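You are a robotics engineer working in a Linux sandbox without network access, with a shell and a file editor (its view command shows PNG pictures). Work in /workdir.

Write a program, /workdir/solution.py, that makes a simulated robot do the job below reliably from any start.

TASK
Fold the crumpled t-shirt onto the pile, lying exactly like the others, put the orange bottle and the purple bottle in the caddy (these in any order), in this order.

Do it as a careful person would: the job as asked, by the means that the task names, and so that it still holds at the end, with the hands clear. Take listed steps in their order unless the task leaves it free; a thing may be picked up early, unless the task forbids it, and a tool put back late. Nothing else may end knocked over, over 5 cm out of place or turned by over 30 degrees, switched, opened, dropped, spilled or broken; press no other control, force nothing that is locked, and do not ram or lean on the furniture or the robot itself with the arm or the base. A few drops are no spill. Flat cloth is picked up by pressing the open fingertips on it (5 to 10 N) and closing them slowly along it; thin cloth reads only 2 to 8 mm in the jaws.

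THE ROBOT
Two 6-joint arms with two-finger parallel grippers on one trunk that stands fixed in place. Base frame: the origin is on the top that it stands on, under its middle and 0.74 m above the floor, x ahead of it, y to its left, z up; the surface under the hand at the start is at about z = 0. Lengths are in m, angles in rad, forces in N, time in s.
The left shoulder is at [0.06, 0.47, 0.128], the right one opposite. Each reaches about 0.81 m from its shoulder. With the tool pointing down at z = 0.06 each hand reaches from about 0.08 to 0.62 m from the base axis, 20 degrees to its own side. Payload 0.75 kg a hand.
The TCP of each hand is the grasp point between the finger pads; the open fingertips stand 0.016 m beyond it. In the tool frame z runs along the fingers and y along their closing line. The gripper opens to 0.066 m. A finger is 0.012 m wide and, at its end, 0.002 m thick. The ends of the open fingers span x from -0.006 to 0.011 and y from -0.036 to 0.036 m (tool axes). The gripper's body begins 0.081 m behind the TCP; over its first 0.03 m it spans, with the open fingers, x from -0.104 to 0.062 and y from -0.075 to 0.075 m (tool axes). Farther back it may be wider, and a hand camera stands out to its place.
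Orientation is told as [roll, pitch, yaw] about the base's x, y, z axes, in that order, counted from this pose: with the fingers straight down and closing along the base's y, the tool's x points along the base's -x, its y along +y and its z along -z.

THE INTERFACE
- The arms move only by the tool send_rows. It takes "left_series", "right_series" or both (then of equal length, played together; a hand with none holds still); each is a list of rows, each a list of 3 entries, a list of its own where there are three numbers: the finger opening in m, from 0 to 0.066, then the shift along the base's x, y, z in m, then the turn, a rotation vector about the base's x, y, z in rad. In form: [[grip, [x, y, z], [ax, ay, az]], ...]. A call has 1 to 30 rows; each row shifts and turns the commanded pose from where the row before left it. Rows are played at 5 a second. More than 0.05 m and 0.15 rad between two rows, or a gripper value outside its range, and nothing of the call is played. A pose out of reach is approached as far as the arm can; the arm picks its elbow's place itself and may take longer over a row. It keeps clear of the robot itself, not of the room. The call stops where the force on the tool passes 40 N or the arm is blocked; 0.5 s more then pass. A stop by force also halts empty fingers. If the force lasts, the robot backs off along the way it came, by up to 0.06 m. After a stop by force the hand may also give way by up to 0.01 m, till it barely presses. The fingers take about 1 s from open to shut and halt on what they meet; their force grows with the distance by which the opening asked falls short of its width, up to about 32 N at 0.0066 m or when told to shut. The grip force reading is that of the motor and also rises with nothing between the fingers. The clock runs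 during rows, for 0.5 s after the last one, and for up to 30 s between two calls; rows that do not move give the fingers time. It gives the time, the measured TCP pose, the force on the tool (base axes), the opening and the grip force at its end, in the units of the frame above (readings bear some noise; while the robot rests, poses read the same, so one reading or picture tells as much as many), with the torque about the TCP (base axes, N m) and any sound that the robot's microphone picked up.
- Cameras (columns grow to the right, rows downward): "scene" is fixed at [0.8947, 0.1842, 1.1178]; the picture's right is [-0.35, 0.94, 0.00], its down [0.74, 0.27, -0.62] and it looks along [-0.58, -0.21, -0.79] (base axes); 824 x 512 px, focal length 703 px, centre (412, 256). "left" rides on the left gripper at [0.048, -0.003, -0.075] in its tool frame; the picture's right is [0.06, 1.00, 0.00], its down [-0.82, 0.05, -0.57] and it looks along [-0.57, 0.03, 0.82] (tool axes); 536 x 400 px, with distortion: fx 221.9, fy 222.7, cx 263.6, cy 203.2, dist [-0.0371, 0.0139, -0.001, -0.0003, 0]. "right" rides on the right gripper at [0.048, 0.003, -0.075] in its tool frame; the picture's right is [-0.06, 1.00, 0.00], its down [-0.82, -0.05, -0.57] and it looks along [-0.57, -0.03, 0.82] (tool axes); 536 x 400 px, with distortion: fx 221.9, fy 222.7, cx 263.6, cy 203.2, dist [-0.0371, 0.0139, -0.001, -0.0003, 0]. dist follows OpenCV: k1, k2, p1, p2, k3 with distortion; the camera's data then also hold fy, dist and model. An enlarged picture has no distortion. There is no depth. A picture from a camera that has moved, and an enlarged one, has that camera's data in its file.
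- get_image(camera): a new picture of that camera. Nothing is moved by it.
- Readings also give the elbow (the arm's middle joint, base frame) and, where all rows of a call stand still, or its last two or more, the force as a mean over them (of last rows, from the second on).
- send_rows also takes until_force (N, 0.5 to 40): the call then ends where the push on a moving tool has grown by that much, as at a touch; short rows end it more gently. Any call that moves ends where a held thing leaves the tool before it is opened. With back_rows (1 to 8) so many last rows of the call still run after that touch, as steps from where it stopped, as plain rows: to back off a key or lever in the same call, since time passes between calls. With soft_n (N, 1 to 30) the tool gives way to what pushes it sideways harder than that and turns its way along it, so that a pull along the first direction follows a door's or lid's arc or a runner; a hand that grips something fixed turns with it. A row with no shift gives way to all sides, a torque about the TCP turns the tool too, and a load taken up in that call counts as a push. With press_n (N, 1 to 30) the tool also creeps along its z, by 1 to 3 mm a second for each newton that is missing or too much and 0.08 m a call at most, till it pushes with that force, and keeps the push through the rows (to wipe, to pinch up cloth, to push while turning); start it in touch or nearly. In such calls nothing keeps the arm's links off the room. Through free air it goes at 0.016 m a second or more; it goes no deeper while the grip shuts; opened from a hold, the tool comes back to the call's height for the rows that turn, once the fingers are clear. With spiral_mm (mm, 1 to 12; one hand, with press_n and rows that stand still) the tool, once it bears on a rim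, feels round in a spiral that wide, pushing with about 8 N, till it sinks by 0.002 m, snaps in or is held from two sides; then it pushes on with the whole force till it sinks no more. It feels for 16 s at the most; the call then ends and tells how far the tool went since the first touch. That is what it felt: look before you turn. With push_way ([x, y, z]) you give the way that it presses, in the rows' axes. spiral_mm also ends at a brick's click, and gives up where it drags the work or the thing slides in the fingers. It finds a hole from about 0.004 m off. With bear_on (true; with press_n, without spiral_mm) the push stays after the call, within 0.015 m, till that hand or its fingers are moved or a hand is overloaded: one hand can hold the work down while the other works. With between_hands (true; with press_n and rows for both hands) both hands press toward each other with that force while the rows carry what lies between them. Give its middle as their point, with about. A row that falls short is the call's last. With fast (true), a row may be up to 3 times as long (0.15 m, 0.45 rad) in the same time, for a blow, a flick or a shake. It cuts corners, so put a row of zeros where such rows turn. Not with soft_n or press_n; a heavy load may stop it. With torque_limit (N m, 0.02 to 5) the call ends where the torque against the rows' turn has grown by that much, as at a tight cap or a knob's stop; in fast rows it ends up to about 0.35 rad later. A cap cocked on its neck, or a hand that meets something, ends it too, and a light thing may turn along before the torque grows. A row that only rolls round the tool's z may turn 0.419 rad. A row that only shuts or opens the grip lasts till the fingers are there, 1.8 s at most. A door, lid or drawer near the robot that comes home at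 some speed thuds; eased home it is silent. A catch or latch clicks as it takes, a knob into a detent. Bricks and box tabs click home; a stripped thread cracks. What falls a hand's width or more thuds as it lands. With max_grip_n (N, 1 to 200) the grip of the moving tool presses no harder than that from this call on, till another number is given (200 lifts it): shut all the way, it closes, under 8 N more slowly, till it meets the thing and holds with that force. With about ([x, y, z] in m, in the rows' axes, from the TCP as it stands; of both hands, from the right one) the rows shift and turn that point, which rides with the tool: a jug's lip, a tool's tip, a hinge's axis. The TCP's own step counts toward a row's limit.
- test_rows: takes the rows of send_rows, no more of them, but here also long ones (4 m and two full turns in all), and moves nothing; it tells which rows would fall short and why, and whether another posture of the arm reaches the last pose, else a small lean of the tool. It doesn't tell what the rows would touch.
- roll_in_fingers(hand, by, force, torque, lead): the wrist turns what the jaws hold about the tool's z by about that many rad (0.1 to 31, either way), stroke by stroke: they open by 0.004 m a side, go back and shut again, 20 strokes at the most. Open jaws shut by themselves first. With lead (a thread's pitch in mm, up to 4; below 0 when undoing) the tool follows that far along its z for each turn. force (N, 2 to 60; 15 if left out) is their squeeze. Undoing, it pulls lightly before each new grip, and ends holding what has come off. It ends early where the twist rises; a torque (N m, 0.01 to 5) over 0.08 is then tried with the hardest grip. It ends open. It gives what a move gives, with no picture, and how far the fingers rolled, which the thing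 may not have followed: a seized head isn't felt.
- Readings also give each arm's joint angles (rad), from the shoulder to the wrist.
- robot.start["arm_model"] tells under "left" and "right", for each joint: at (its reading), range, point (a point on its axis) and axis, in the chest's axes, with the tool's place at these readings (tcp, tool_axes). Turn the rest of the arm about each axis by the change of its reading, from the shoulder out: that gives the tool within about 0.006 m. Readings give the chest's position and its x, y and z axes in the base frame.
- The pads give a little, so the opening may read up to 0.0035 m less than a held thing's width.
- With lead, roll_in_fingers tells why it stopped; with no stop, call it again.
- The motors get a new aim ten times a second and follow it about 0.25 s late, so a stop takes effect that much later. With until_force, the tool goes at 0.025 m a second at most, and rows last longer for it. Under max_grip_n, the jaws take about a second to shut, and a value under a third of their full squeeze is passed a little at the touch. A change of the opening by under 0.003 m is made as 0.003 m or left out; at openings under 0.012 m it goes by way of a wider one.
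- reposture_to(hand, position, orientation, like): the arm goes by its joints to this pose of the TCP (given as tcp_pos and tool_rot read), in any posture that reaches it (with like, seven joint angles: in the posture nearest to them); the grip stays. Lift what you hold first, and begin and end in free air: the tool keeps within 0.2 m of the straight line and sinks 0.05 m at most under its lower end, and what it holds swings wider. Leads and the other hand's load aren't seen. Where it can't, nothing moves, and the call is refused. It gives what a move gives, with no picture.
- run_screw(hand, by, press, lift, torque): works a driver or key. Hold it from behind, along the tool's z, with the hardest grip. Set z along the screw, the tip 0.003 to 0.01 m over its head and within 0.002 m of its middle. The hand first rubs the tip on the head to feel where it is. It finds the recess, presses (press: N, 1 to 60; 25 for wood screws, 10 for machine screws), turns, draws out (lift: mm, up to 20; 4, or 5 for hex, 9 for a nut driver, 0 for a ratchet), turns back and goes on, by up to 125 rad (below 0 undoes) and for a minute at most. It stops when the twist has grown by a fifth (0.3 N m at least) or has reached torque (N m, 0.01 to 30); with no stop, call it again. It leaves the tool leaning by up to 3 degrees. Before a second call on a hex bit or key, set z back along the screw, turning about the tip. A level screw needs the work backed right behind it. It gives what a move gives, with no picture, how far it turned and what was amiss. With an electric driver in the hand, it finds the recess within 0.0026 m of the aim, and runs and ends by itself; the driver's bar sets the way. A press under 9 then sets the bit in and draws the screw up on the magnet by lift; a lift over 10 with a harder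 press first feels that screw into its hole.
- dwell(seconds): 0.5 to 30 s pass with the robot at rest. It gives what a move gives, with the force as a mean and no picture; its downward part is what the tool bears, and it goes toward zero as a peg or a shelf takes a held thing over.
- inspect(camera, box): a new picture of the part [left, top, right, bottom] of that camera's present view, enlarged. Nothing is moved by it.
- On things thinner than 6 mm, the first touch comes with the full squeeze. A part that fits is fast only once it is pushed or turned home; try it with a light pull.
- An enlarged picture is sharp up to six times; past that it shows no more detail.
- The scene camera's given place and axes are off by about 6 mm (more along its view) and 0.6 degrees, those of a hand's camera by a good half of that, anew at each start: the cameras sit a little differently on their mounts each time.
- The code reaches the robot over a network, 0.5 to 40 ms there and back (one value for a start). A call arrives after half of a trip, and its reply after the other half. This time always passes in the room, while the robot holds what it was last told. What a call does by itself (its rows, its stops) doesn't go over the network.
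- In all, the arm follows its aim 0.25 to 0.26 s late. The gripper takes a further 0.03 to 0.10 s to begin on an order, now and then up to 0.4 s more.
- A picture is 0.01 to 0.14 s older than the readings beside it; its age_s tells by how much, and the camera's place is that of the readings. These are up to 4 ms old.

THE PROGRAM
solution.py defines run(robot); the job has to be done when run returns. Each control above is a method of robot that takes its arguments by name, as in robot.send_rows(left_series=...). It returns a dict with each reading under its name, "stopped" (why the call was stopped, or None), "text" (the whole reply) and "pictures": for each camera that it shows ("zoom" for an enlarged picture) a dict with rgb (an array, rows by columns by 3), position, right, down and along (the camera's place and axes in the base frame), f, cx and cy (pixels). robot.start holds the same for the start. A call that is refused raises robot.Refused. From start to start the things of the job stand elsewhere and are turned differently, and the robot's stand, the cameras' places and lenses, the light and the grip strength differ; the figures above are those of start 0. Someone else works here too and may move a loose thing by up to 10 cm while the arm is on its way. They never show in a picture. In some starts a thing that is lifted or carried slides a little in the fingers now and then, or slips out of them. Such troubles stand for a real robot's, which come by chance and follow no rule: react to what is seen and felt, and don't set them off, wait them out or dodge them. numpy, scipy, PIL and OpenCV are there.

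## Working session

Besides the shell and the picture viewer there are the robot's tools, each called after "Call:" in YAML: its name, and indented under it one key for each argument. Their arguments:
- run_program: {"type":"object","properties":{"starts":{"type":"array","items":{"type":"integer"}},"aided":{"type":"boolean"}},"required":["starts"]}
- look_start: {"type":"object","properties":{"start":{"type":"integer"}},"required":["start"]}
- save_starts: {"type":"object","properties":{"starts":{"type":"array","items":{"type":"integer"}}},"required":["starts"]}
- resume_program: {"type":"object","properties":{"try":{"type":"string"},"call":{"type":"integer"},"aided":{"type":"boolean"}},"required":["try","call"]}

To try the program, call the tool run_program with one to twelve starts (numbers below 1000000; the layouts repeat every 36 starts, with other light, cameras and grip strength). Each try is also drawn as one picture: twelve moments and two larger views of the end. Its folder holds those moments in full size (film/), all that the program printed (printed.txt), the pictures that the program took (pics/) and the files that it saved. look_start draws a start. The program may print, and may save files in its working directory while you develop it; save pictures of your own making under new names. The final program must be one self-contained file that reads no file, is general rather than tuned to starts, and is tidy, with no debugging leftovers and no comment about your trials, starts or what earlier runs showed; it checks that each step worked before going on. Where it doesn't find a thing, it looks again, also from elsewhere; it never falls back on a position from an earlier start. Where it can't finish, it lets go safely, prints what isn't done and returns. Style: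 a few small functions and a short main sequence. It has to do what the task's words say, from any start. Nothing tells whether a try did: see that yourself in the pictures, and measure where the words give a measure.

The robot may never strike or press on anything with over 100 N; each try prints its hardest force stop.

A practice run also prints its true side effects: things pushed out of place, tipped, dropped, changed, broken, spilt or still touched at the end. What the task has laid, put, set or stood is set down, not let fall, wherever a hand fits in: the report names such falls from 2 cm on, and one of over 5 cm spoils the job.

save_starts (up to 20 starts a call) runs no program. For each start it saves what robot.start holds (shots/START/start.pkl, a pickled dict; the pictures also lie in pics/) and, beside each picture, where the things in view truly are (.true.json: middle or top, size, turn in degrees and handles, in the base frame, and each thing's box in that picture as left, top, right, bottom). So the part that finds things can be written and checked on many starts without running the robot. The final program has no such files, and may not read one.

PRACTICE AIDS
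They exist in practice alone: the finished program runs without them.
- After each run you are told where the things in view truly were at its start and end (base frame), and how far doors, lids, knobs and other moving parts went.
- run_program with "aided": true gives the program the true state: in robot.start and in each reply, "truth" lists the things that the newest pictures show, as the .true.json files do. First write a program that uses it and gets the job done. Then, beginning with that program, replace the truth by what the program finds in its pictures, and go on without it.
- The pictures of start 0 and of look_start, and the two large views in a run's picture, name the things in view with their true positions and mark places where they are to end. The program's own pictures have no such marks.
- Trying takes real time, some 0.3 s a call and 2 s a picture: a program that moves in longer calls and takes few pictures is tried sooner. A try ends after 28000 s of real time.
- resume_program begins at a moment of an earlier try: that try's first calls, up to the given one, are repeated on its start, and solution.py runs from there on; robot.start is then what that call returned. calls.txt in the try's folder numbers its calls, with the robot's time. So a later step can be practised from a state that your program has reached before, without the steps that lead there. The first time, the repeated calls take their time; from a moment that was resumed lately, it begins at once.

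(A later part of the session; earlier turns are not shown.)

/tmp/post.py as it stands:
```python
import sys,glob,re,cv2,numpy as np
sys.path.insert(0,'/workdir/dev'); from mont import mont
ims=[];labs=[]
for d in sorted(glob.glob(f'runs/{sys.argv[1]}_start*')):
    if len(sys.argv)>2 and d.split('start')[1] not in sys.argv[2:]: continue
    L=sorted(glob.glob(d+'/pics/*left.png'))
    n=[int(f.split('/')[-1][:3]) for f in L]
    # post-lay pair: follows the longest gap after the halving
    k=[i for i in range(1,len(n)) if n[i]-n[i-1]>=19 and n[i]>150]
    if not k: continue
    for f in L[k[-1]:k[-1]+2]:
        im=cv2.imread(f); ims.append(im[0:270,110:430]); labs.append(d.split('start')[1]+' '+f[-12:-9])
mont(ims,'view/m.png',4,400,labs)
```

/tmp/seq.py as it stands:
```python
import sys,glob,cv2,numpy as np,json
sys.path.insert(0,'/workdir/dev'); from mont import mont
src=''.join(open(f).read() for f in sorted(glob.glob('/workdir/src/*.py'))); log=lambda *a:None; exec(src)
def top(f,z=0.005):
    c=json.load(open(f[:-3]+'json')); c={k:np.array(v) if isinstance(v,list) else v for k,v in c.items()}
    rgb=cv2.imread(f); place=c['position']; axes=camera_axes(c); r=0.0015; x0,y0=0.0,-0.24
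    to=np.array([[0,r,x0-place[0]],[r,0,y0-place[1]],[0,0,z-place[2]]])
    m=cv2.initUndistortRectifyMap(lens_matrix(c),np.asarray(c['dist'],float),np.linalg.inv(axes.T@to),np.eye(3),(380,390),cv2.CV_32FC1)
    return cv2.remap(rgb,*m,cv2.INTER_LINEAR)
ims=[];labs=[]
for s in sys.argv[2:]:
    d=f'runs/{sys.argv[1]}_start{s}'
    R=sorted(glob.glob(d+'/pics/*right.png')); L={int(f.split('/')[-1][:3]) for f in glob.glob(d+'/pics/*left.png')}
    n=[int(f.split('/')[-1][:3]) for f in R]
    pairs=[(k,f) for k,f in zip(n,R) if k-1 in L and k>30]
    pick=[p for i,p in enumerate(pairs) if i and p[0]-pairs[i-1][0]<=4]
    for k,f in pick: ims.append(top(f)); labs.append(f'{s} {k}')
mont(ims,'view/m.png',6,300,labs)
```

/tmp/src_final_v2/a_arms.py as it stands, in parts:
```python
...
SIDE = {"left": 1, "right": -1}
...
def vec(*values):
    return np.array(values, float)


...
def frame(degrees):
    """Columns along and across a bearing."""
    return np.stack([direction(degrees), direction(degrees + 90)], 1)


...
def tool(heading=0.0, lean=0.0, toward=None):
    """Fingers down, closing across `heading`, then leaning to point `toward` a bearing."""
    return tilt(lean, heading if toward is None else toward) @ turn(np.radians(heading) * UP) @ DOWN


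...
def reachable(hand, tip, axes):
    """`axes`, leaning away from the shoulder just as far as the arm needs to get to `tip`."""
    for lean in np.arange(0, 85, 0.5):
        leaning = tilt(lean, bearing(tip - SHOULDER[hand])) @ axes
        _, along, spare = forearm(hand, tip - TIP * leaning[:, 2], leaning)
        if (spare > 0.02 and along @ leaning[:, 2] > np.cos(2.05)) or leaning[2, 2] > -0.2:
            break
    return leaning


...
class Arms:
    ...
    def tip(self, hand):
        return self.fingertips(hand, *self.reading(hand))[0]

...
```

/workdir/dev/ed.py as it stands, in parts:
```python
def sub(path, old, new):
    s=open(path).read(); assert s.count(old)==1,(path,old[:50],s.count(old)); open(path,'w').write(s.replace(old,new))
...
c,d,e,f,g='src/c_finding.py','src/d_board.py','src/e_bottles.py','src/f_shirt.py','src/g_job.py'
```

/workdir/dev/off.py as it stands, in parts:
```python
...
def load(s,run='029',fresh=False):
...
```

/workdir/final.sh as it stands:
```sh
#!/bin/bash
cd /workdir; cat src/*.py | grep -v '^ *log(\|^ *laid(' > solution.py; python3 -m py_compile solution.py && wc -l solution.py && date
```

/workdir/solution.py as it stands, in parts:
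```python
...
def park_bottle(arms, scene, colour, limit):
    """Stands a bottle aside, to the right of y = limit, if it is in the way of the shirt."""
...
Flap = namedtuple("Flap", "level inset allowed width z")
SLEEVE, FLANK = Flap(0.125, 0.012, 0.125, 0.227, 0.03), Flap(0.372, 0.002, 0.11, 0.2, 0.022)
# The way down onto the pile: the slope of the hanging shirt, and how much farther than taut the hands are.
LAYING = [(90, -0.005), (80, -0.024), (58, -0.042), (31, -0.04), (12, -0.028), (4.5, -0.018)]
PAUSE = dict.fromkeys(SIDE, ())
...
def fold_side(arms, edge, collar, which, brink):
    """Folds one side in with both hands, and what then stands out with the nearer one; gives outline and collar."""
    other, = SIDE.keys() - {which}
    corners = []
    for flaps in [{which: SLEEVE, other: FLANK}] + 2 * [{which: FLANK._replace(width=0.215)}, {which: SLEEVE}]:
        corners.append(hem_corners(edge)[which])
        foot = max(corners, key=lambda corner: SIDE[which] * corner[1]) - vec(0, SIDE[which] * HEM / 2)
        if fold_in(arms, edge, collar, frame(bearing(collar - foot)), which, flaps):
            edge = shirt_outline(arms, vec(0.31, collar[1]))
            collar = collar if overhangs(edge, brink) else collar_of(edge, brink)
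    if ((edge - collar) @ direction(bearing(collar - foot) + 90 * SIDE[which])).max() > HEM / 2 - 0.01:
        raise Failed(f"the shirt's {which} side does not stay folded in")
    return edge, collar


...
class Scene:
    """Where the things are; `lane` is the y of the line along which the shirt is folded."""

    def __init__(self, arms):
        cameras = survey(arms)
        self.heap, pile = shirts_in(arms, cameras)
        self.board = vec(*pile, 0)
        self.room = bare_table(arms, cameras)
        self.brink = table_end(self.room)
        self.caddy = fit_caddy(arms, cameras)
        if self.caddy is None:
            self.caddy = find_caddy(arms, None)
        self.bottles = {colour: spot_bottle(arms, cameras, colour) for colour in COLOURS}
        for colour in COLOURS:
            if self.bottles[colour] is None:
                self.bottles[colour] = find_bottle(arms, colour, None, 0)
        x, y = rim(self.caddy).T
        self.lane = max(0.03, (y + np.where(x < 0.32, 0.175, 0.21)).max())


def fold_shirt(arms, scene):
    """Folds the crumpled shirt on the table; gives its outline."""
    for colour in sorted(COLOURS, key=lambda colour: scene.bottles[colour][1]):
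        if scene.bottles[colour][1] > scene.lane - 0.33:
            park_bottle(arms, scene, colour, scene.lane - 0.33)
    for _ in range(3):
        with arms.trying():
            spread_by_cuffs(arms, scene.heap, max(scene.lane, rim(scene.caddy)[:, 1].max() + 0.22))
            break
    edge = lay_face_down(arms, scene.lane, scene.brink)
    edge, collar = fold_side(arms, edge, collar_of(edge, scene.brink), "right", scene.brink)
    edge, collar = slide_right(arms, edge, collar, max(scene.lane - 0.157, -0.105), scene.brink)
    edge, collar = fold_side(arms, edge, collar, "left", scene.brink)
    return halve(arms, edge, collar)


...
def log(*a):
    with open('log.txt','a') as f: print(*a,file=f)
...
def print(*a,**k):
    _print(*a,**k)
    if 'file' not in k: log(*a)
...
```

```bash
cd /workdir && python3 - <<'E'
exec(open('dev/ed.py').read())
a='src/a_arms.py'
sub(a,'''    """`axes`, leaning away from the shoulder just as far as the arm needs to get to `tip`."""
''','''    """`axes`, leaning away from the shoulder just as far as the arm needs to get to `tip`.

    Down on the table the arm stretches almost fully first, since upright fingers pinch best."""
''')
sub(a,'''        if (spare > 0.02 and along @''','''        margin = 0.005 if tip[2] < 0.02 and lean < 15 else 0.02
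        if (spare > margin and along @''')
sub(g,'''    """Where the things are; `lane` is the y of the line along which the shirt is folded."""''','''    """Where the things are; the shirt is laid out along y = `lane`, and folded to the left of y = `verge`."""''')
sub(g,'''        self.lane = max(0.03, (y + np.where(x < 0.32, 0.175, 0.21)).max())
''','''        self.verge = max(-0.12, (y + np.where(x < 0.32, 0.018, 0.053)).max())
        self.lane = max(self.verge + 0.157, np.clip(pile[1] - 0.43, 0.03, 0.045))
''')
sub(g,'''        if scene.bottles[colour][1] > scene.lane - 0.33:
            park_bottle(arms, scene, colour, scene.lane - 0.33)''','''        if scene.bottles[colour][1] > scene.verge - 0.175:
            park_bottle(arms, scene, colour, scene.verge - 0.175)''')
sub(g,'''max(scene.lane - 0.157, -0.105), scene.brink)''','''scene.verge, scene.brink)''')
sub(f,'''SLEEVE, FLANK = Flap(0.125, 0.012, 0.125, 0.227, 0.03), Flap(0.372, 0.002, 0.11, 0.2, 0.022)
''','''SLEEVE, FLANK = Flap(0.125, 0.012, 0.125, 0.227, 0.03), Flap(0.372, 0.002, 0.11, 0.2, 0.022)
WAIST, HIP = Flap(0.315, 0.002, 0.128, 0.205, 0.022), FLANK._replace(width=0.215)
''')
sub(f,'''    for flaps in [{which: SLEEVE, other: FLANK}] + 2 * [{which: FLANK._replace(width=0.215)}, {which: SLEEVE}]:
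''','''    both = [{which: SLEEVE, other: FLANK}, {which: SLEEVE, other: FLANK._replace(allowed=0.128)}]
    for flaps in both + [{which: flap} for flap in (WAIST, SLEEVE, HIP, SLEEVE)]:
''')
E
./final.sh && awk 'length>120{print FNR": "$0}' solution.py; diff /tmp/final_v2.py solution.py
python3 - <<'E'
import glob,numpy as np,re
src=open('/workdir/solution.py').read(); exec(src)
for y in (-0.1,-0.115,-0.13,-0.145,-0.16): print(y,[round(float(np.degrees(np.arcsin(reachable('left',vec(0.155,y,z),tool())[2,1]))),1) for z in (0.004,0.015,0.053)])
# width at the waist after successful two-hand folds
for f in sorted(glob.glob('/workdir/runs/067_start*/log.txt')):
    L=open(f).read().split('\n'); out=[]
    for i,l in enumerate(L):
        m=re.match(r'fold (\w+) (\w+) \[ *([-\d.]+) +([-\d.]+) *\] ([-\d.e]+) 0.372',l)
        if m and m[1]==m[2] and 'truth' in L[i-1]:
            n=int(re.match(r'\[(\d+)',L[i-2])[1])+2; e=np.load(f[:-7]+f'edge{n:03d}.npy')
            al,ac=((e-vec(float(m[3]),float(m[4])))@frame(float(m[5]))).T*[[-1],[SIDE[m[1]]]]
            out.append((m[1][0],[int(1000*ac[abs(al-v)<0.008].max()) for v in (0.125,0.215,0.315,0.372)]))
    print(f[-16:-8],out)
E
```

```text
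1180 solution.py
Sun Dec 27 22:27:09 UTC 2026
85c85,87
<     """`axes`, leaning away from the shoulder just as far as the arm needs to get to `tip`."""
---
>     """`axes`, leaning away from the shoulder just as far as the arm needs to get to `tip`.
> 
>     Down on the table the arm stretches almost fully first, since upright fingers pinch best."""
89c91,92
<         if (spare > 0.02 and along @ leaning[:, 2] > np.cos(2.05)) or leaning[2, 2] > -0.2:
---
>         margin = 0.005 if tip[2] < 0.02 and lean < 15 else 0.02
>         if (spare > margin and along @ leaning[:, 2] > np.cos(2.05)) or leaning[2, 2] > -0.2:
845a849
> WAIST, HIP = Flap(0.315, 0.002, 0.128, 0.205, 0.022), FLANK._replace(width=0.215)
1004c1008,1009
<     for flaps in [{which: SLEEVE, other: FLANK}] + 2 * [{which: FLANK._replace(width=0.215)}, {which: SLEEVE}]:
---
>     both = [{which: SLEEVE, other: FLANK}, {which: SLEEVE, other: FLANK._replace(allowed=0.128)}]
>     for flaps in both + [{which: flap} for flap in (WAIST, SLEEVE, HIP, SLEEVE)]:
1096c1101
<     """Where the things are; `lane` is the y of the line along which the shirt is folded."""
---
>     """Where the things are; the shirt is laid out along y = `lane`, and folded to the left of y = `verge`."""
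1112c1117,1118
<         self.lane = max(0.03, (y + np.where(x < 0.32, 0.175, 0.21)).max())
---
>         self.verge = max(-0.12, (y + np.where(x < 0.32, 0.018, 0.053)).max())
>         self.lane = max(self.verge + 0.157, np.clip(pile[1] - 0.43, 0.03, 0.045))
1118,1119c1124,1125
<         if scene.bottles[colour][1] > scene.lane - 0.33:
<             park_bottle(arms, scene, colour, scene.lane - 0.33)
---
>         if scene.bottles[colour][1] > scene.verge - 0.175:
>             park_bottle(arms, scene, colour, scene.verge - 0.175)
1126c1132
<     edge, collar = slide_right(arms, edge, collar, max(scene.lane - 0.157, -0.105), scene.brink)
---
>     edge, collar = slide_right(arms, edge, collar, scene.verge, scene.brink)
-0.1 [0.0, 0.0, -2.5]
-0.115 [0.0, -0.5, -6.4]
-0.13 [-4.0, -4.4, -10.4]
-0.145 [-7.9, -7.9, -13.8]
-0.16 [-11.4, -11.9, -17.8]
start255 [('r', [94, 94, 95, 96]), ('l', [92, 93, 86, 78])]
start256 [('r', [96, 95, 86, 88]), ('l', [227, 161, 154, 153]), ('l', [106, 115, 107, 106])]
start257 [('r', [95, 95, 94, 95]), ('l', [101, 103, 104, 105])]
start261 [('r', [99, 97, 97, 97]), ('l', [97, 97, 96, 95])]
start262 [('r', [99, 98, 98, 92]), ('l', [96, 95, 90, 76])]
start264 [('r', [93, 94, 100, 101]), ('l', [178, 157, 155, 153]), ('l', [111, 118, 111, 109])]
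start266 [('r', [94, 98, 101, 101]), ('l', [94, 94, 86, 74])]
start269 [('r', [97, 93, 80, 79]), ('l', [95, 94, 93, 92])]
start272 [('r', [97, 96, 100, 101]), ('l', [232, 162, 155, 154]), ('l', [111, 118, 109, 107])]
start278 [('r', [91, 95, 101, 103]), ('l', [98, 99, 98, 94])]
start284 [('r', [96, 96, 98, 96]), ('l', [94, 95, 96, 93])]
start285 [('r', [93, 91, 87, 92]), ('l', [98, 94, 86, 75])]
```

```bash
cd /workdir && cp solution.py /tmp/final_v3.py; rm -rf /tmp/src_final_v3; cp -r src /tmp/src_final_v3
```

```text
(no output)
```

Call:
run_program:
  starts: [341,344,354,356,328,333,336,327,342,351,331,339]

```text
start 341: the program ran to its end; ended at 351 s after 222 calls; force stops 0; side effects: none; picture: runs/071_start341/film.png
truly, at the start (base frame, m): painting t-shirt middle [0.232, 0.045, 0.032], its own corners (two of the hem, then the upper outer ends) [[0.308, 0.021, 0.001], [0.237, 0.04, 0.001], [0.221, 0.156, 0.001], [0.257, -0.046, 0.001]], the middle of its top edge [0.161, 0.096, 0.005], 21% lying open; orange bottle middle [0.369, -0.221, 0.044], turned 26.0 degrees; paint caddy top [0.236, -0.239, 0.004], turned 76.0 degrees; purple bottle middle [0.33, -0.324, 0.044], turned -83.0 degrees; caddy middle [0.236, -0.239, 0.02], turned 76.0 degrees
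truly, at the end (base frame, m): painting t-shirt middle [0.353, 0.486, 0.062], its own corners (two of the hem, then the upper outer ends) [[0.292, 0.427, 0.051], [0.281, 0.517, 0.051], [0.28, 0.535, 0.062], [0.337, 0.456, 0.066]], the middle of its top edge [0.235, 0.461, 0.051], 28% lying open; orange bottle middle [0.231, -0.267, 0.048], turned 101.0 degrees; paint caddy top [0.236, -0.239, 0.004], turned 76.0 degrees; purple bottle middle [0.243, -0.212, 0.048], turned 2.0 degrees; folded t-shirt middle [0.34, 0.482, 0.039], turned 97.0 degrees; folded t-shirt middle [0.33, 0.476, 0.018], turned 96.0 degrees; caddy middle [0.236, -0.239, 0.02], turned 76.0 degrees; shirt board middle [0.336, 0.479, 0.004], turned 96.0 degrees

start 344: the program ran to its end; ended at 352 s after 221 calls; force stops 0; side effects: none; picture: runs/071_start344/film.png
truly, at the start (base frame, m): painting t-shirt middle [0.321, -0.028, 0.032], its own corners (two of the hem, then the upper outer ends) [[0.401, -0.024, 0.001], [0.328, -0.032, 0.001], [0.271, 0.071, 0.001], [0.377, -0.105, 0.001]], the middle of its top edge [0.237, -0.006, 0.005], 21% lying open; orange bottle middle [0.442, -0.286, 0.044], turned -38.0 degrees; paint caddy top [0.282, -0.269, 0.004], turned 59.0 degrees; purple bottle middle [0.417, -0.356, 0.044], turned -109.0 degrees; folded t-shirt middle [0.306, 0.423, 0.039], turned 76.0 degrees; folded t-shirt middle [0.299, 0.426, 0.018], turned 75.0 degrees; shirt board middle [0.301, 0.421, 0.004], turned 75.0 degrees; caddy middle [0.282, -0.269, 0.02], turned 59.0 degrees
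truly, at the end (base frame, m): painting t-shirt middle [0.337, 0.417, 0.063], its own corners (two of the hem, then the upper outer ends) [[0.258, 0.401, 0.053], [0.274, 0.493, 0.051], [0.279, 0.414, 0.054], [0.295, 0.471, 0.063]], the middle of its top edge [0.221, 0.468, 0.051], 30% lying open; orange bottle middle [0.267, -0.29, 0.048], turned -28.0 degrees; purple bottle middle [0.297, -0.24, 0.048], turned -48.0 degrees; folded t-shirt middle [0.32, 0.422, 0.039], turned 72.0 degrees; folded t-shirt middle [0.313, 0.425, 0.018], turned 70.0 degrees; caddy middle [0.281, -0.269, 0.02], turned 60.0 degrees; shirt board middle [0.315, 0.422, 0.004], turned 71.0 degrees

start 354: the program ran to its end; ended at 440 s after 283 calls; force stops 0; side effects: none; picture: runs/071_start354/film.png
truly, at the start (base frame, m): painting t-shirt middle [0.306, 0.181, 0.032], its own corners (two of the hem, then the upper outer ends) [[0.384, 0.164, 0.001], [0.312, 0.176, 0.001], [0.284, 0.29, 0.001], [0.339, 0.092, 0.001]], the middle of its top edge [0.231, 0.225, 0.005], 21% lying open; orange bottle middle [0.409, -0.128, 0.044], turned 58.0 degrees; paint caddy top [0.222, -0.234, 0.004], turned 56.0 degrees; purple bottle middle [0.363, -0.259, 0.044], turned 73.0 degrees; caddy middle [0.222, -0.234, 0.02], turned 56.0 degrees
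truly, at the end (base frame, m): painting t-shirt middle [0.367, 0.528, 0.064], its own corners (two of the hem, then the upper outer ends) [[0.318, 0.472, 0.051], [0.267, 0.562, 0.053], [0.342, 0.576, 0.058], [0.364, 0.489, 0.069]], the middle of its top edge [0.25, 0.522, 0.051], 26% lying open; orange bottle middle [0.24, -0.208, 0.048], turned 96.0 degrees; paint caddy top [0.222, -0.234, 0.004], turned 56.0 degrees; purple bottle middle [0.206, -0.256, 0.048], turned 134.0 degrees; folded t-shirt middle [0.333, 0.528, 0.039], turned 99.0 degrees; caddy middle [0.222, -0.234, 0.02], turned 56.0 degrees; folded t-shirt middle [0.322, 0.521, 0.018], turned 97.0 degrees; shirt board middle [0.328, 0.524, 0.004], turned 97.0 degrees
Looking again: the cloth can't be pinched up
Looking again: the cloth can't be pinched up

start 356: the program ran to its end; ended at 382 s after 232 calls; force stops 0; side effects: none; picture: runs/071_start356/film.png
truly, at the start (base frame, m): painting t-shirt middle [0.367, 0.118, 0.032], its own corners (two of the hem, then the upper outer ends) [[0.446, 0.131, 0.001], [0.374, 0.116, 0.001], [0.308, 0.212, 0.001], [0.43, 0.047, 0.001]], the middle of its top edge [0.281, 0.133, 0.005], 20% lying open; orange bottle middle [0.412, -0.128, 0.044], turned 173.0 degrees; paint caddy top [0.243, -0.204, 0.004], turned 90.0 degrees; purple bottle middle [0.365, -0.312, 0.044], turned 77.0 degrees; caddy middle [0.243, -0.204, 0.02], turned 90.0 degrees
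truly, at the end (base frame, m): painting t-shirt middle [0.366, 0.563, 0.063], its own corners (two of the hem, then the upper outer ends) [[0.29, 0.534, 0.053], [0.311, 0.635, 0.052], [0.318, 0.541, 0.063], [0.324, 0.533, 0.071]], the middle of its top edge [0.249, 0.599, 0.051], 28% lying open; orange bottle middle [0.238, -0.23, 0.048], turned -117.0 degrees; paint caddy top [0.243, -0.204, 0.004], turned 90.0 degrees; purple bottle middle [0.238, -0.174, 0.048], turned 156.0 degrees; caddy middle [0.243, -0.204, 0.02], turned 90.0 degrees; folded t-shirt middle [0.348, 0.566, 0.039], turned 79.0 degrees; folded t-shirt middle [0.341, 0.572, 0.018], turned 77.0 degrees; shirt board middle [0.344, 0.565, 0.004], turned 78.0 degrees

start 328: the program ran to its end; ended at 355 s after 222 calls; force stops 0; side effects: none; picture: runs/071_start328/film.png
truly, at the start (base frame, m): painting t-shirt middle [0.283, 0.006, 0.032], its own corners (two of the hem, then the upper outer ends) [[0.362, 0.019, 0.001], [0.29, 0.003, 0.001], [0.223, 0.099, 0.001], [0.347, -0.065, 0.001]], the middle of its top edge [0.197, 0.019, 0.005], 20% lying open; orange bottle middle [0.37, -0.307, 0.044], turned -54.0 degrees; paint caddy top [0.257, -0.357, 0.004], turned 74.0 degrees; purple bottle middle [0.434, -0.386, 0.044], turned -46.0 degrees; folded t-shirt middle [0.324, 0.429, 0.039], turned 78.0 degrees; folded t-shirt middle [0.317, 0.433, 0.018], turned 76.0 degrees; caddy middle [0.257, -0.357, 0.02], turned 74.0 degrees; shirt board middle [0.32, 0.428, 0.004], turned 77.0 degrees
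truly, at the end (base frame, m): painting t-shirt middle [0.343, 0.425, 0.06], its own corners (two of the hem, then the upper outer ends) [[0.25, 0.388, 0.054], [0.283, 0.482, 0.052], [0.299, 0.405, 0.056], [0.324, 0.453, 0.067]], the middle of its top edge [0.22, 0.452, 0.051], 30% lying open; orange bottle middle [0.249, -0.382, 0.048], turned 11.0 degrees; paint caddy top [0.257, -0.357, 0.004], turned 74.0 degrees; purple bottle middle [0.264, -0.324, 0.048], turned 37.0 degrees; folded t-shirt middle [0.325, 0.435, 0.039], turned 77.0 degrees; folded t-shirt middle [0.318, 0.438, 0.018], turned 75.0 degrees; shirt board middle [0.32, 0.433, 0.004], turned 75.0 degrees; caddy middle [0.257, -0.357, 0.02], turned 74.0 degrees
Looking again: a move was cut short (stopped in row 7 (right hand): the held thing left the tool; the commanded pose is now the measured one)

start 333: the program ran to its end; ended at 365 s after 221 calls; force stops 0; side effects: none; picture: runs/071_start333/film.png
truly, at the start (base frame, m): painting t-shirt middle [0.367, 0.071, 0.032], its own corners (two of the hem, then the upper outer ends) [[0.442, 0.099, 0.001], [0.375, 0.07, 0.001], [0.29, 0.152, 0.001], [0.443, 0.014, 0.001]], the middle of its top edge [0.28, 0.068, 0.005], 20% lying open; orange bottle middle [0.437, -0.28, 0.044], turned 154.0 degrees; paint caddy top [0.255, -0.269, 0.004], turned 130.0 degrees; purple bottle middle [0.432, -0.368, 0.044], turned 93.0 degrees; caddy middle [0.255, -0.269, 0.02], turned 130.0 degrees
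truly, at the end (base frame, m): painting t-shirt middle [0.342, 0.426, 0.063], its own corners (two of the hem, then the upper outer ends) [[0.265, 0.382, 0.051], [0.277, 0.507, 0.051], [0.291, 0.413, 0.053], [0.316, 0.37, 0.061]], the middle of its top edge [0.219, 0.466, 0.051], 30% lying open; orange bottle middle [0.235, -0.25, 0.048], turned 53.0 degrees; paint caddy top [0.255, -0.269, 0.004], turned 130.0 degrees; purple bottle middle [0.273, -0.294, 0.048], turned 22.0 degrees; folded t-shirt middle [0.312, 0.431, 0.039], turned 78.0 degrees; folded t-shirt middle [0.304, 0.436, 0.018], turned 76.0 degrees; caddy middle [0.255, -0.269, 0.02], turned 130.0 degrees; shirt board middle [0.307, 0.43, 0.004], turned 77.0 degrees

start 336: the program ran to its end; ended at 363 s after 223 calls; force stops 0; side effects: none; picture: runs/071_start336/film.png
truly, at the start (base frame, m): painting t-shirt middle [0.255, 0.171, 0.032], its own corners (two of the hem, then the upper outer ends) [[0.329, 0.141, 0.001], [0.259, 0.165, 0.001], [0.251, 0.282, 0.001], [0.272, 0.078, 0.001]], the middle of its top edge [0.188, 0.227, 0.005], 21% lying open; orange bottle middle [0.401, -0.253, 0.044], turned 137.0 degrees; paint caddy top [0.192, -0.233, 0.004], turned 114.0 degrees; purple bottle middle [0.333, -0.363, 0.044], turned -151.0 degrees; caddy middle [0.192, -0.233, 0.02], turned 114.0 degrees
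truly, at the end (base frame, m): painting t-shirt middle [0.363, 0.497, 0.062], its own corners (two of the hem, then the upper outer ends) [[0.292, 0.458, 0.057], [0.287, 0.557, 0.058], [0.324, 0.471, 0.057], [0.316, 0.459, 0.063]], the middle of its top edge [0.236, 0.514, 0.051], 29% lying open; orange bottle middle [0.2, -0.258, 0.048], turned -129.0 degrees; paint caddy top [0.192, -0.233, 0.004], turned 114.0 degrees; purple bottle middle [0.177, -0.205, 0.048], turned -57.0 degrees; folded t-shirt middle [0.33, 0.497, 0.039], turned 90.0 degrees; folded t-shirt middle [0.322, 0.499, 0.018], turned 88.0 degrees; shirt board middle [0.325, 0.495, 0.004], turned 88.0 degrees; caddy middle [0.192, -0.233, 0.02], turned 114.0 degrees

start 327: the program ran to its end; ended at 354 s after 223 calls; force stops 0; side effects: none; picture: runs/071_start327/film.png
truly, at the start (base frame, m): painting t-shirt middle [0.359, 0.075, 0.032], its own corners (two of the hem, then the upper outer ends) [[0.438, 0.083, 0.001], [0.366, 0.072, 0.001], [0.304, 0.171, 0.001], [0.418, 0.001, 0.001]], the middle of its top edge [0.273, 0.093, 0.005], 21% lying open; orange bottle middle [0.437, -0.242, 0.044], turned 119.0 degrees; paint caddy top [0.258, -0.292, 0.004], turned 90.0 degrees; purple bottle middle [0.35, -0.348, 0.044], turned 19.0 degrees; folded t-shirt middle [0.331, 0.502, 0.039], turned 111.0 degrees; folded t-shirt middle [0.324, 0.498, 0.018], turned 110.0 degrees; shirt board middle [0.328, 0.498, 0.004], turned 111.0 degrees; caddy middle [0.258, -0.292, 0.02], turned 90.0 degrees
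truly, at the end (base frame, m): painting t-shirt middle [0.343, 0.503, 0.062], its own corners (two of the hem, then the upper outer ends) [[0.297, 0.435, 0.052], [0.253, 0.545, 0.051], [0.304, 0.479, 0.062], [0.353, 0.426, 0.066]], the middle of its top edge [0.22, 0.471, 0.051], 31% lying open; orange bottle middle [0.259, -0.315, 0.048], turned -171.0 degrees; purple bottle middle [0.258, -0.261, 0.048], turned 120.0 degrees; folded t-shirt middle [0.328, 0.506, 0.039], turned 104.0 degrees; caddy middle [0.258, -0.292, 0.02], turned 90.0 degrees; folded t-shirt middle [0.319, 0.498, 0.018], turned 102.0 degrees; shirt board middle [0.324, 0.502, 0.004], turned 103.0 degrees

start 342: the program ran to its end; ended at 404 s after 254 calls; force stops 0; side effects: none; picture: runs/071_start342/film.png
truly, at the start (base frame, m): painting t-shirt middle [0.265, 0.144, 0.032], its own corners (two of the hem, then the upper outer ends) [[0.344, 0.158, 0.001], [0.272, 0.142, 0.001], [0.205, 0.238, 0.001], [0.329, 0.074, 0.001]], the middle of its top edge [0.179, 0.157, 0.005], 21% lying open; orange bottle middle [0.404, -0.212, 0.044], turned -17.0 degrees; paint caddy top [0.27, -0.218, 0.004], turned 74.0 degrees; purple bottle middle [0.376, -0.297, 0.044], turned 156.0 degrees; caddy middle [0.27, -0.218, 0.02], turned 74.0 degrees
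truly, at the end (base frame, m): painting t-shirt middle [0.374, 0.536, 0.062], its own corners (two of the hem, then the upper outer ends) [[0.335, 0.47, 0.051], [0.28, 0.553, 0.052], [0.325, 0.518, 0.053], [0.363, 0.463, 0.061]], the middle of its top edge [0.258, 0.493, 0.051], 30% lying open; orange bottle middle [0.265, -0.244, 0.048], turned 38.0 degrees; purple bottle middle [0.279, -0.189, 0.048], turned -118.0 degrees; folded t-shirt middle [0.351, 0.53, 0.039], turned 109.0 degrees; caddy middle [0.27, -0.218, 0.02], turned 74.0 degrees; folded t-shirt middle [0.342, 0.526, 0.018], turned 108.0 degrees; shirt board middle [0.347, 0.526, 0.004], turned 108.0 degrees
Looking again: the cloth can't be pinched up
Looking again: the cloth is not in the fingers

start 351: the program ran to its end; ended at 358 s after 222 calls; force stops 0; side effects: none; picture: runs/071_start351/film.png
truly, at the start (base frame, m): painting t-shirt middle [0.363, 0.124, 0.032], its own corners (two of the hem, then the upper outer ends) [[0.443, 0.128, 0.001], [0.37, 0.12, 0.001], [0.314, 0.223, 0.001], [0.418, 0.046, 0.001]], the middle of its top edge [0.279, 0.147, 0.005], 21% lying open; orange bottle middle [0.443, -0.186, 0.044], turned -123.0 degrees; paint caddy top [0.259, -0.235, 0.004], turned 74.0 degrees; purple bottle middle [0.436, -0.296, 0.044], turned -19.0 degrees; caddy middle [0.259, -0.235, 0.02], turned 74.0 degrees
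truly, at the end (base frame, m): painting t-shirt middle [0.385, 0.521, 0.062], its own corners (two of the hem, then the upper outer ends) [[0.337, 0.459, 0.057], [0.3, 0.55, 0.054], [0.365, 0.485, 0.057], [0.331, 0.483, 0.054]], the middle of its top edge [0.258, 0.495, 0.051], 30% lying open; orange bottle middle [0.267, -0.205, 0.048], turned -77.0 degrees; purple bottle middle [0.254, -0.256, 0.048], turned 36.0 degrees; folded t-shirt middle [0.368, 0.517, 0.039], turned 100.0 degrees; caddy middle [0.259, -0.235, 0.02], turned 74.0 degrees; folded t-shirt middle [0.358, 0.509, 0.018], turned 99.0 degrees; shirt board middle [0.363, 0.513, 0.004], turned 99.0 degrees

start 331: the program ran to its end; ended at 386 s after 241 calls; force stops 0; side effects: none; picture: runs/071_start331/film.png
truly, at the start (base frame, m): painting t-shirt middle [0.247, 0.173, 0.032], its own corners (two of the hem, then the upper outer ends) [[0.326, 0.173, 0.001], [0.253, 0.169, 0.001], [0.203, 0.275, 0.001], [0.297, 0.093, 0.001]], the middle of its top edge [0.164, 0.2, 0.005], 21% lying open; orange bottle middle [0.402, -0.144, 0.044], turned -3.0 degrees; paint caddy top [0.252, -0.222, 0.004], turned 96.0 degrees; purple bottle middle [0.437, -0.265, 0.044], turned 177.0 degrees; caddy middle [0.252, -0.222, 0.02], turned 96.0 degrees
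truly, at the end (base frame, m): painting t-shirt middle [0.385, 0.555, 0.062], its own corners (two of the hem, then the upper outer ends) [[0.334, 0.503, 0.056], [0.298, 0.605, 0.051], [0.357, 0.539, 0.053], [0.376, 0.504, 0.059]], the middle of its top edge [0.253, 0.547, 0.052], 30% lying open; orange bottle middle [0.247, -0.19, 0.048], turned 72.0 degrees; purple bottle middle [0.254, -0.25, 0.048], turned -107.0 degrees; caddy middle [0.252, -0.222, 0.02], turned 96.0 degrees; folded t-shirt middle [0.351, 0.554, 0.039], turned 97.0 degrees; folded t-shirt middle [0.341, 0.549, 0.018], turned 95.0 degrees; shirt board middle [0.347, 0.551, 0.004], turned 96.0 degrees

start 339: the program ran to its end; ended at 384 s after 241 calls; force stops 0; side effects: none; picture: runs/071_start339/film.png
truly, at the start (base frame, m): painting t-shirt middle [0.343, 0.082, 0.032], its own corners (two of the hem, then the upper outer ends) [[0.422, 0.076, 0.001], [0.349, 0.078, 0.001], [0.307, 0.187, 0.001], [0.388, -0.001, 0.001]], the middle of its top edge [0.262, 0.115, 0.005], 21% lying open; orange bottle middle [0.45, -0.231, 0.044], turned -10.0 degrees; paint caddy top [0.22, -0.24, 0.004], turned 100.0 degrees; purple bottle middle [0.367, -0.261, 0.044], turned 122.0 degrees; caddy middle [0.22, -0.24, 0.02], turned 100.0 degrees
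truly, at the end (base frame, m): painting t-shirt middle [0.348, 0.56, 0.061], its own corners (two of the hem, then the upper outer ends) [[0.277, 0.514, 0.054], [0.272, 0.598, 0.053], [0.314, 0.528, 0.058], [0.309, 0.525, 0.061]], the middle of its top edge [0.219, 0.563, 0.051], 29% lying open; orange bottle middle [0.225, -0.264, 0.048], turned 72.0 degrees; paint caddy top [0.22, -0.24, 0.004], turned 100.0 degrees; purple bottle middle [0.215, -0.21, 0.048], turned -157.0 degrees; caddy middle [0.22, -0.24, 0.02], turned 100.0 degrees; folded t-shirt middle [0.321, 0.562, 0.039], turned 91.0 degrees; folded t-shirt middle [0.312, 0.563, 0.018], turned 89.0 degrees; shirt board middle [0.316, 0.56, 0.004], turned 90.0 degrees
```

```bash
cd /workdir && python3 /tmp/post.py 071
```

```text
(no output)
```

View /workdir/view/m.png

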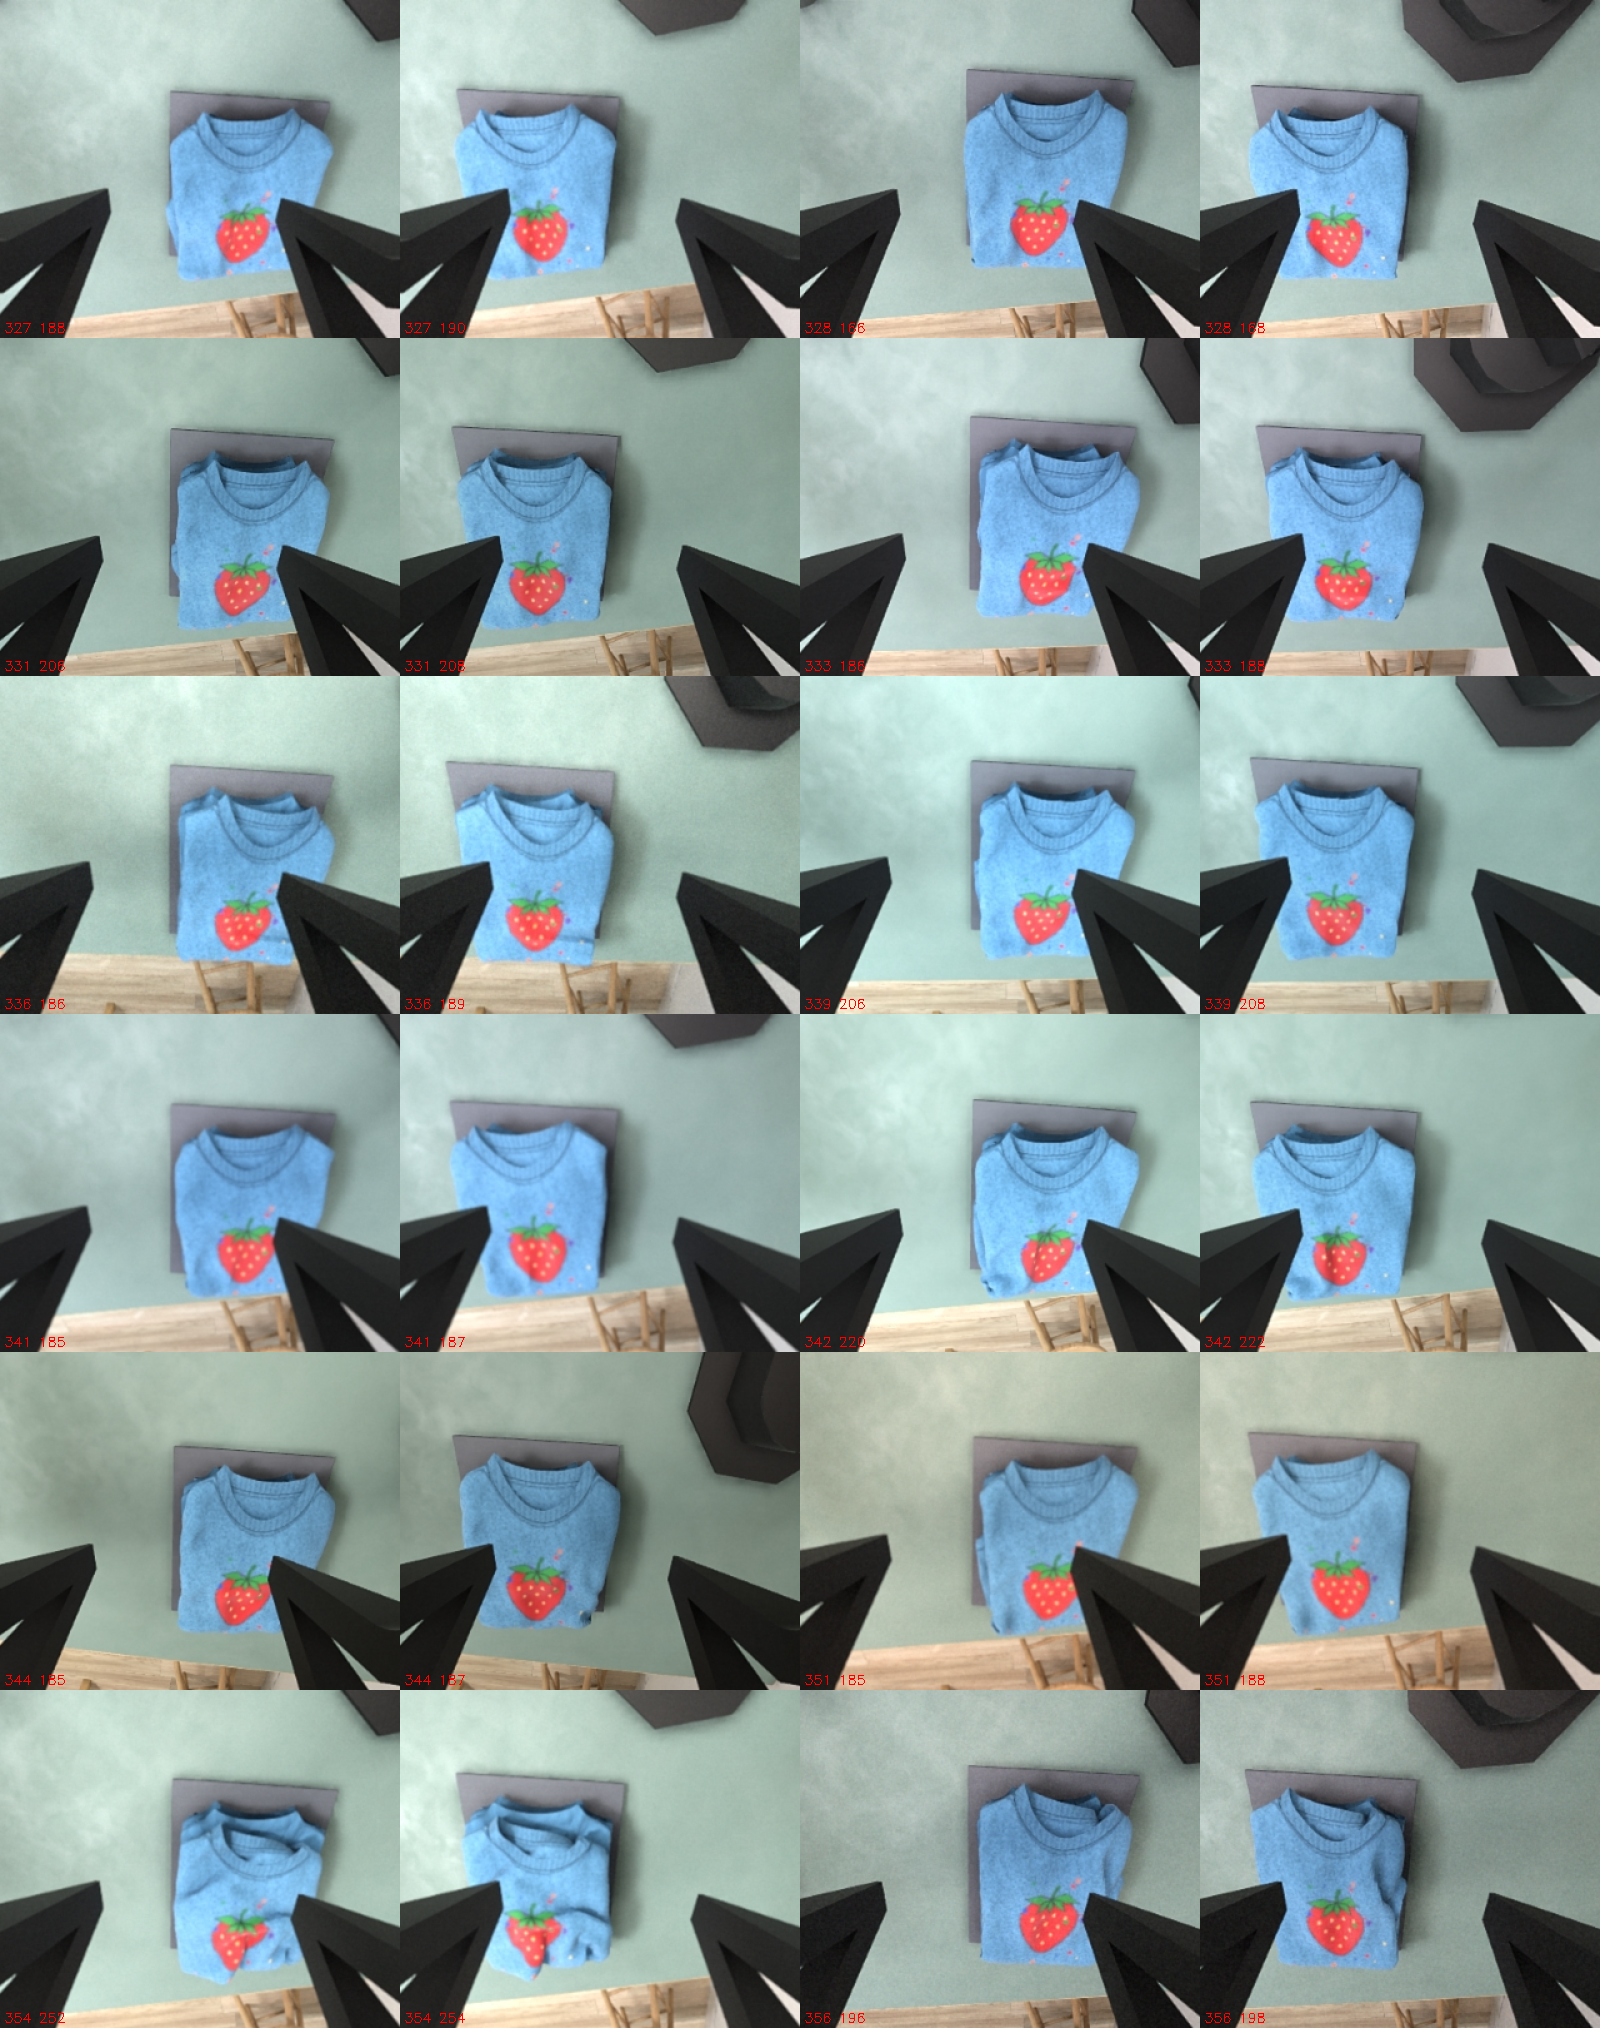

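```bash
cd /workdir && python3 /tmp/seq.py 071 354 342 356; for s in 354 342; do echo $s; awk '{printf "%s:%s ", $1,substr($4,1,1)}' runs/071_start$s/calls.txt | cut -c300-1400; echo; done
```

```text
354
g 63:g 64:s 65:s 66:s 67:s 68:s 69:s 70:s 71:s 72:s 73:s 74:g 75:g 76:s 77:g 78:g 79:s 80:s 81:s 82:s 83:s 84:s 85:s 86:s 87:s 88:g 89:g 90:s 91:g 92:g 93:s 94:s 95:s 96:s 97:s 98:s 99:s 100:s 101:s 102:g 103:g 104:s 105:g 106:g 107:s 108:s 109:s 110:s 111:s 112:g 113:g 114:s 115:g 116:g 117:s 118:s 119:s 120:s 121:d 122:s 123:s 124:s 125:s 126:g 127:g 128:s 129:g 130:g 131:s 132:s 133:s 134:s 135:d 136:s 137:s 138:s 139:s 140:g 141:g 142:s 143:g 144:g 145:s 146:s 147:s 148:s 149:s 150:s 151:s 152:s 153:s 154:s 155:g 156:g 157:s 158:g 159:g 160:s 161:s 162:s 163:s 164:s 165:s 166:s 167:s 168:s 169:g 170:g 171:s 172:g 173:g 174:s 175:s 176:s 177:s 178:s 179:s 180:s 181:g 182:g 183:s 184:g 185:g 186:s 187:s 188:g 189:s 190:g 191:s 192:s 193:s 194:s 195:s 196:s 197:g 198:s 199:g 200:s 201:s 202:s 203:s 204:s 205:s 206:s 207:s 208:s 209:s 210:s 211:s 212:s 213:s 214:s 215:s 216:s 217:g 218:s 219:g 220:s 221:s 222:s 223:s 224:s 225:s 226:g 227:s 228:g 229:s 230:s 231:g 232:s 233:g 234:s 235:g 236:s 237:g 238:s 239:s 240:s 241:s 242:s 243:g 244:s 245:s 246:s 247:s 248:s 249:g 250:s 251:g 25

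342
s 63:s 64:s 65:s 66:s 67:s 68:s 69:s 70:s 71:g 72:g 73:s 74:g 75:g 76:s 77:s 78:s 79:s 80:s 81:s 82:s 83:s 84:s 85:g 86:g 87:s 88:g 89:g 90:s 91:s 92:s 93:s 94:s 95:g 96:g 97:s 98:g 99:g 100:s 101:s 102:s 103:s 104:d 105:s 106:s 107:s 108:s 109:g 110:g 111:s 112:g 113:g 114:s 115:s 116:s 117:s 118:d 119:s 120:s 121:s 122:s 123:g 124:g 125:s 126:g 127:g 128:s 129:s 130:s 131:s 132:s 133:s 134:s 135:s 136:s 137:s 138:g 139:g 140:s 141:g 142:g 143:s 144:s 145:s 146:s 147:s 148:s 149:s 150:g 151:g 152:s 153:g 154:g 155:s 156:s 157:g 158:s 159:g 160:s 161:s 162:s 163:s 164:s 165:s 166:g 167:s 168:g 169:s 170:s 171:s 172:s 173:s 174:s 175:s 176:s 177:s 178:s 179:s 180:s 181:s 182:s 183:s 184:s 185:s 186:g 187:s 188:g 189:s 190:s 191:s 192:s 193:s 194:s 195:s 196:g 197:s 198:g 199:s 200:s 201:g 202:s 203:g 204:s 205:g 206:s 207:g 208:s 209:s 210:s 211:s 212:s 213:g 214:s 215:s 216:s 217:s 218:s 219:g 220:s 221:g 222:s 223:g 224:s 225:g 226:s 227:s 228:g 229:s 230:g 231:s 232:g 233:s 234:g 235:s 236:s 237:s 238:s 239:s 240:g 241:s 242:s 243:s 244:s 245:s 246:g 247:s 248:g 249:s 250:g 251:s 25
```

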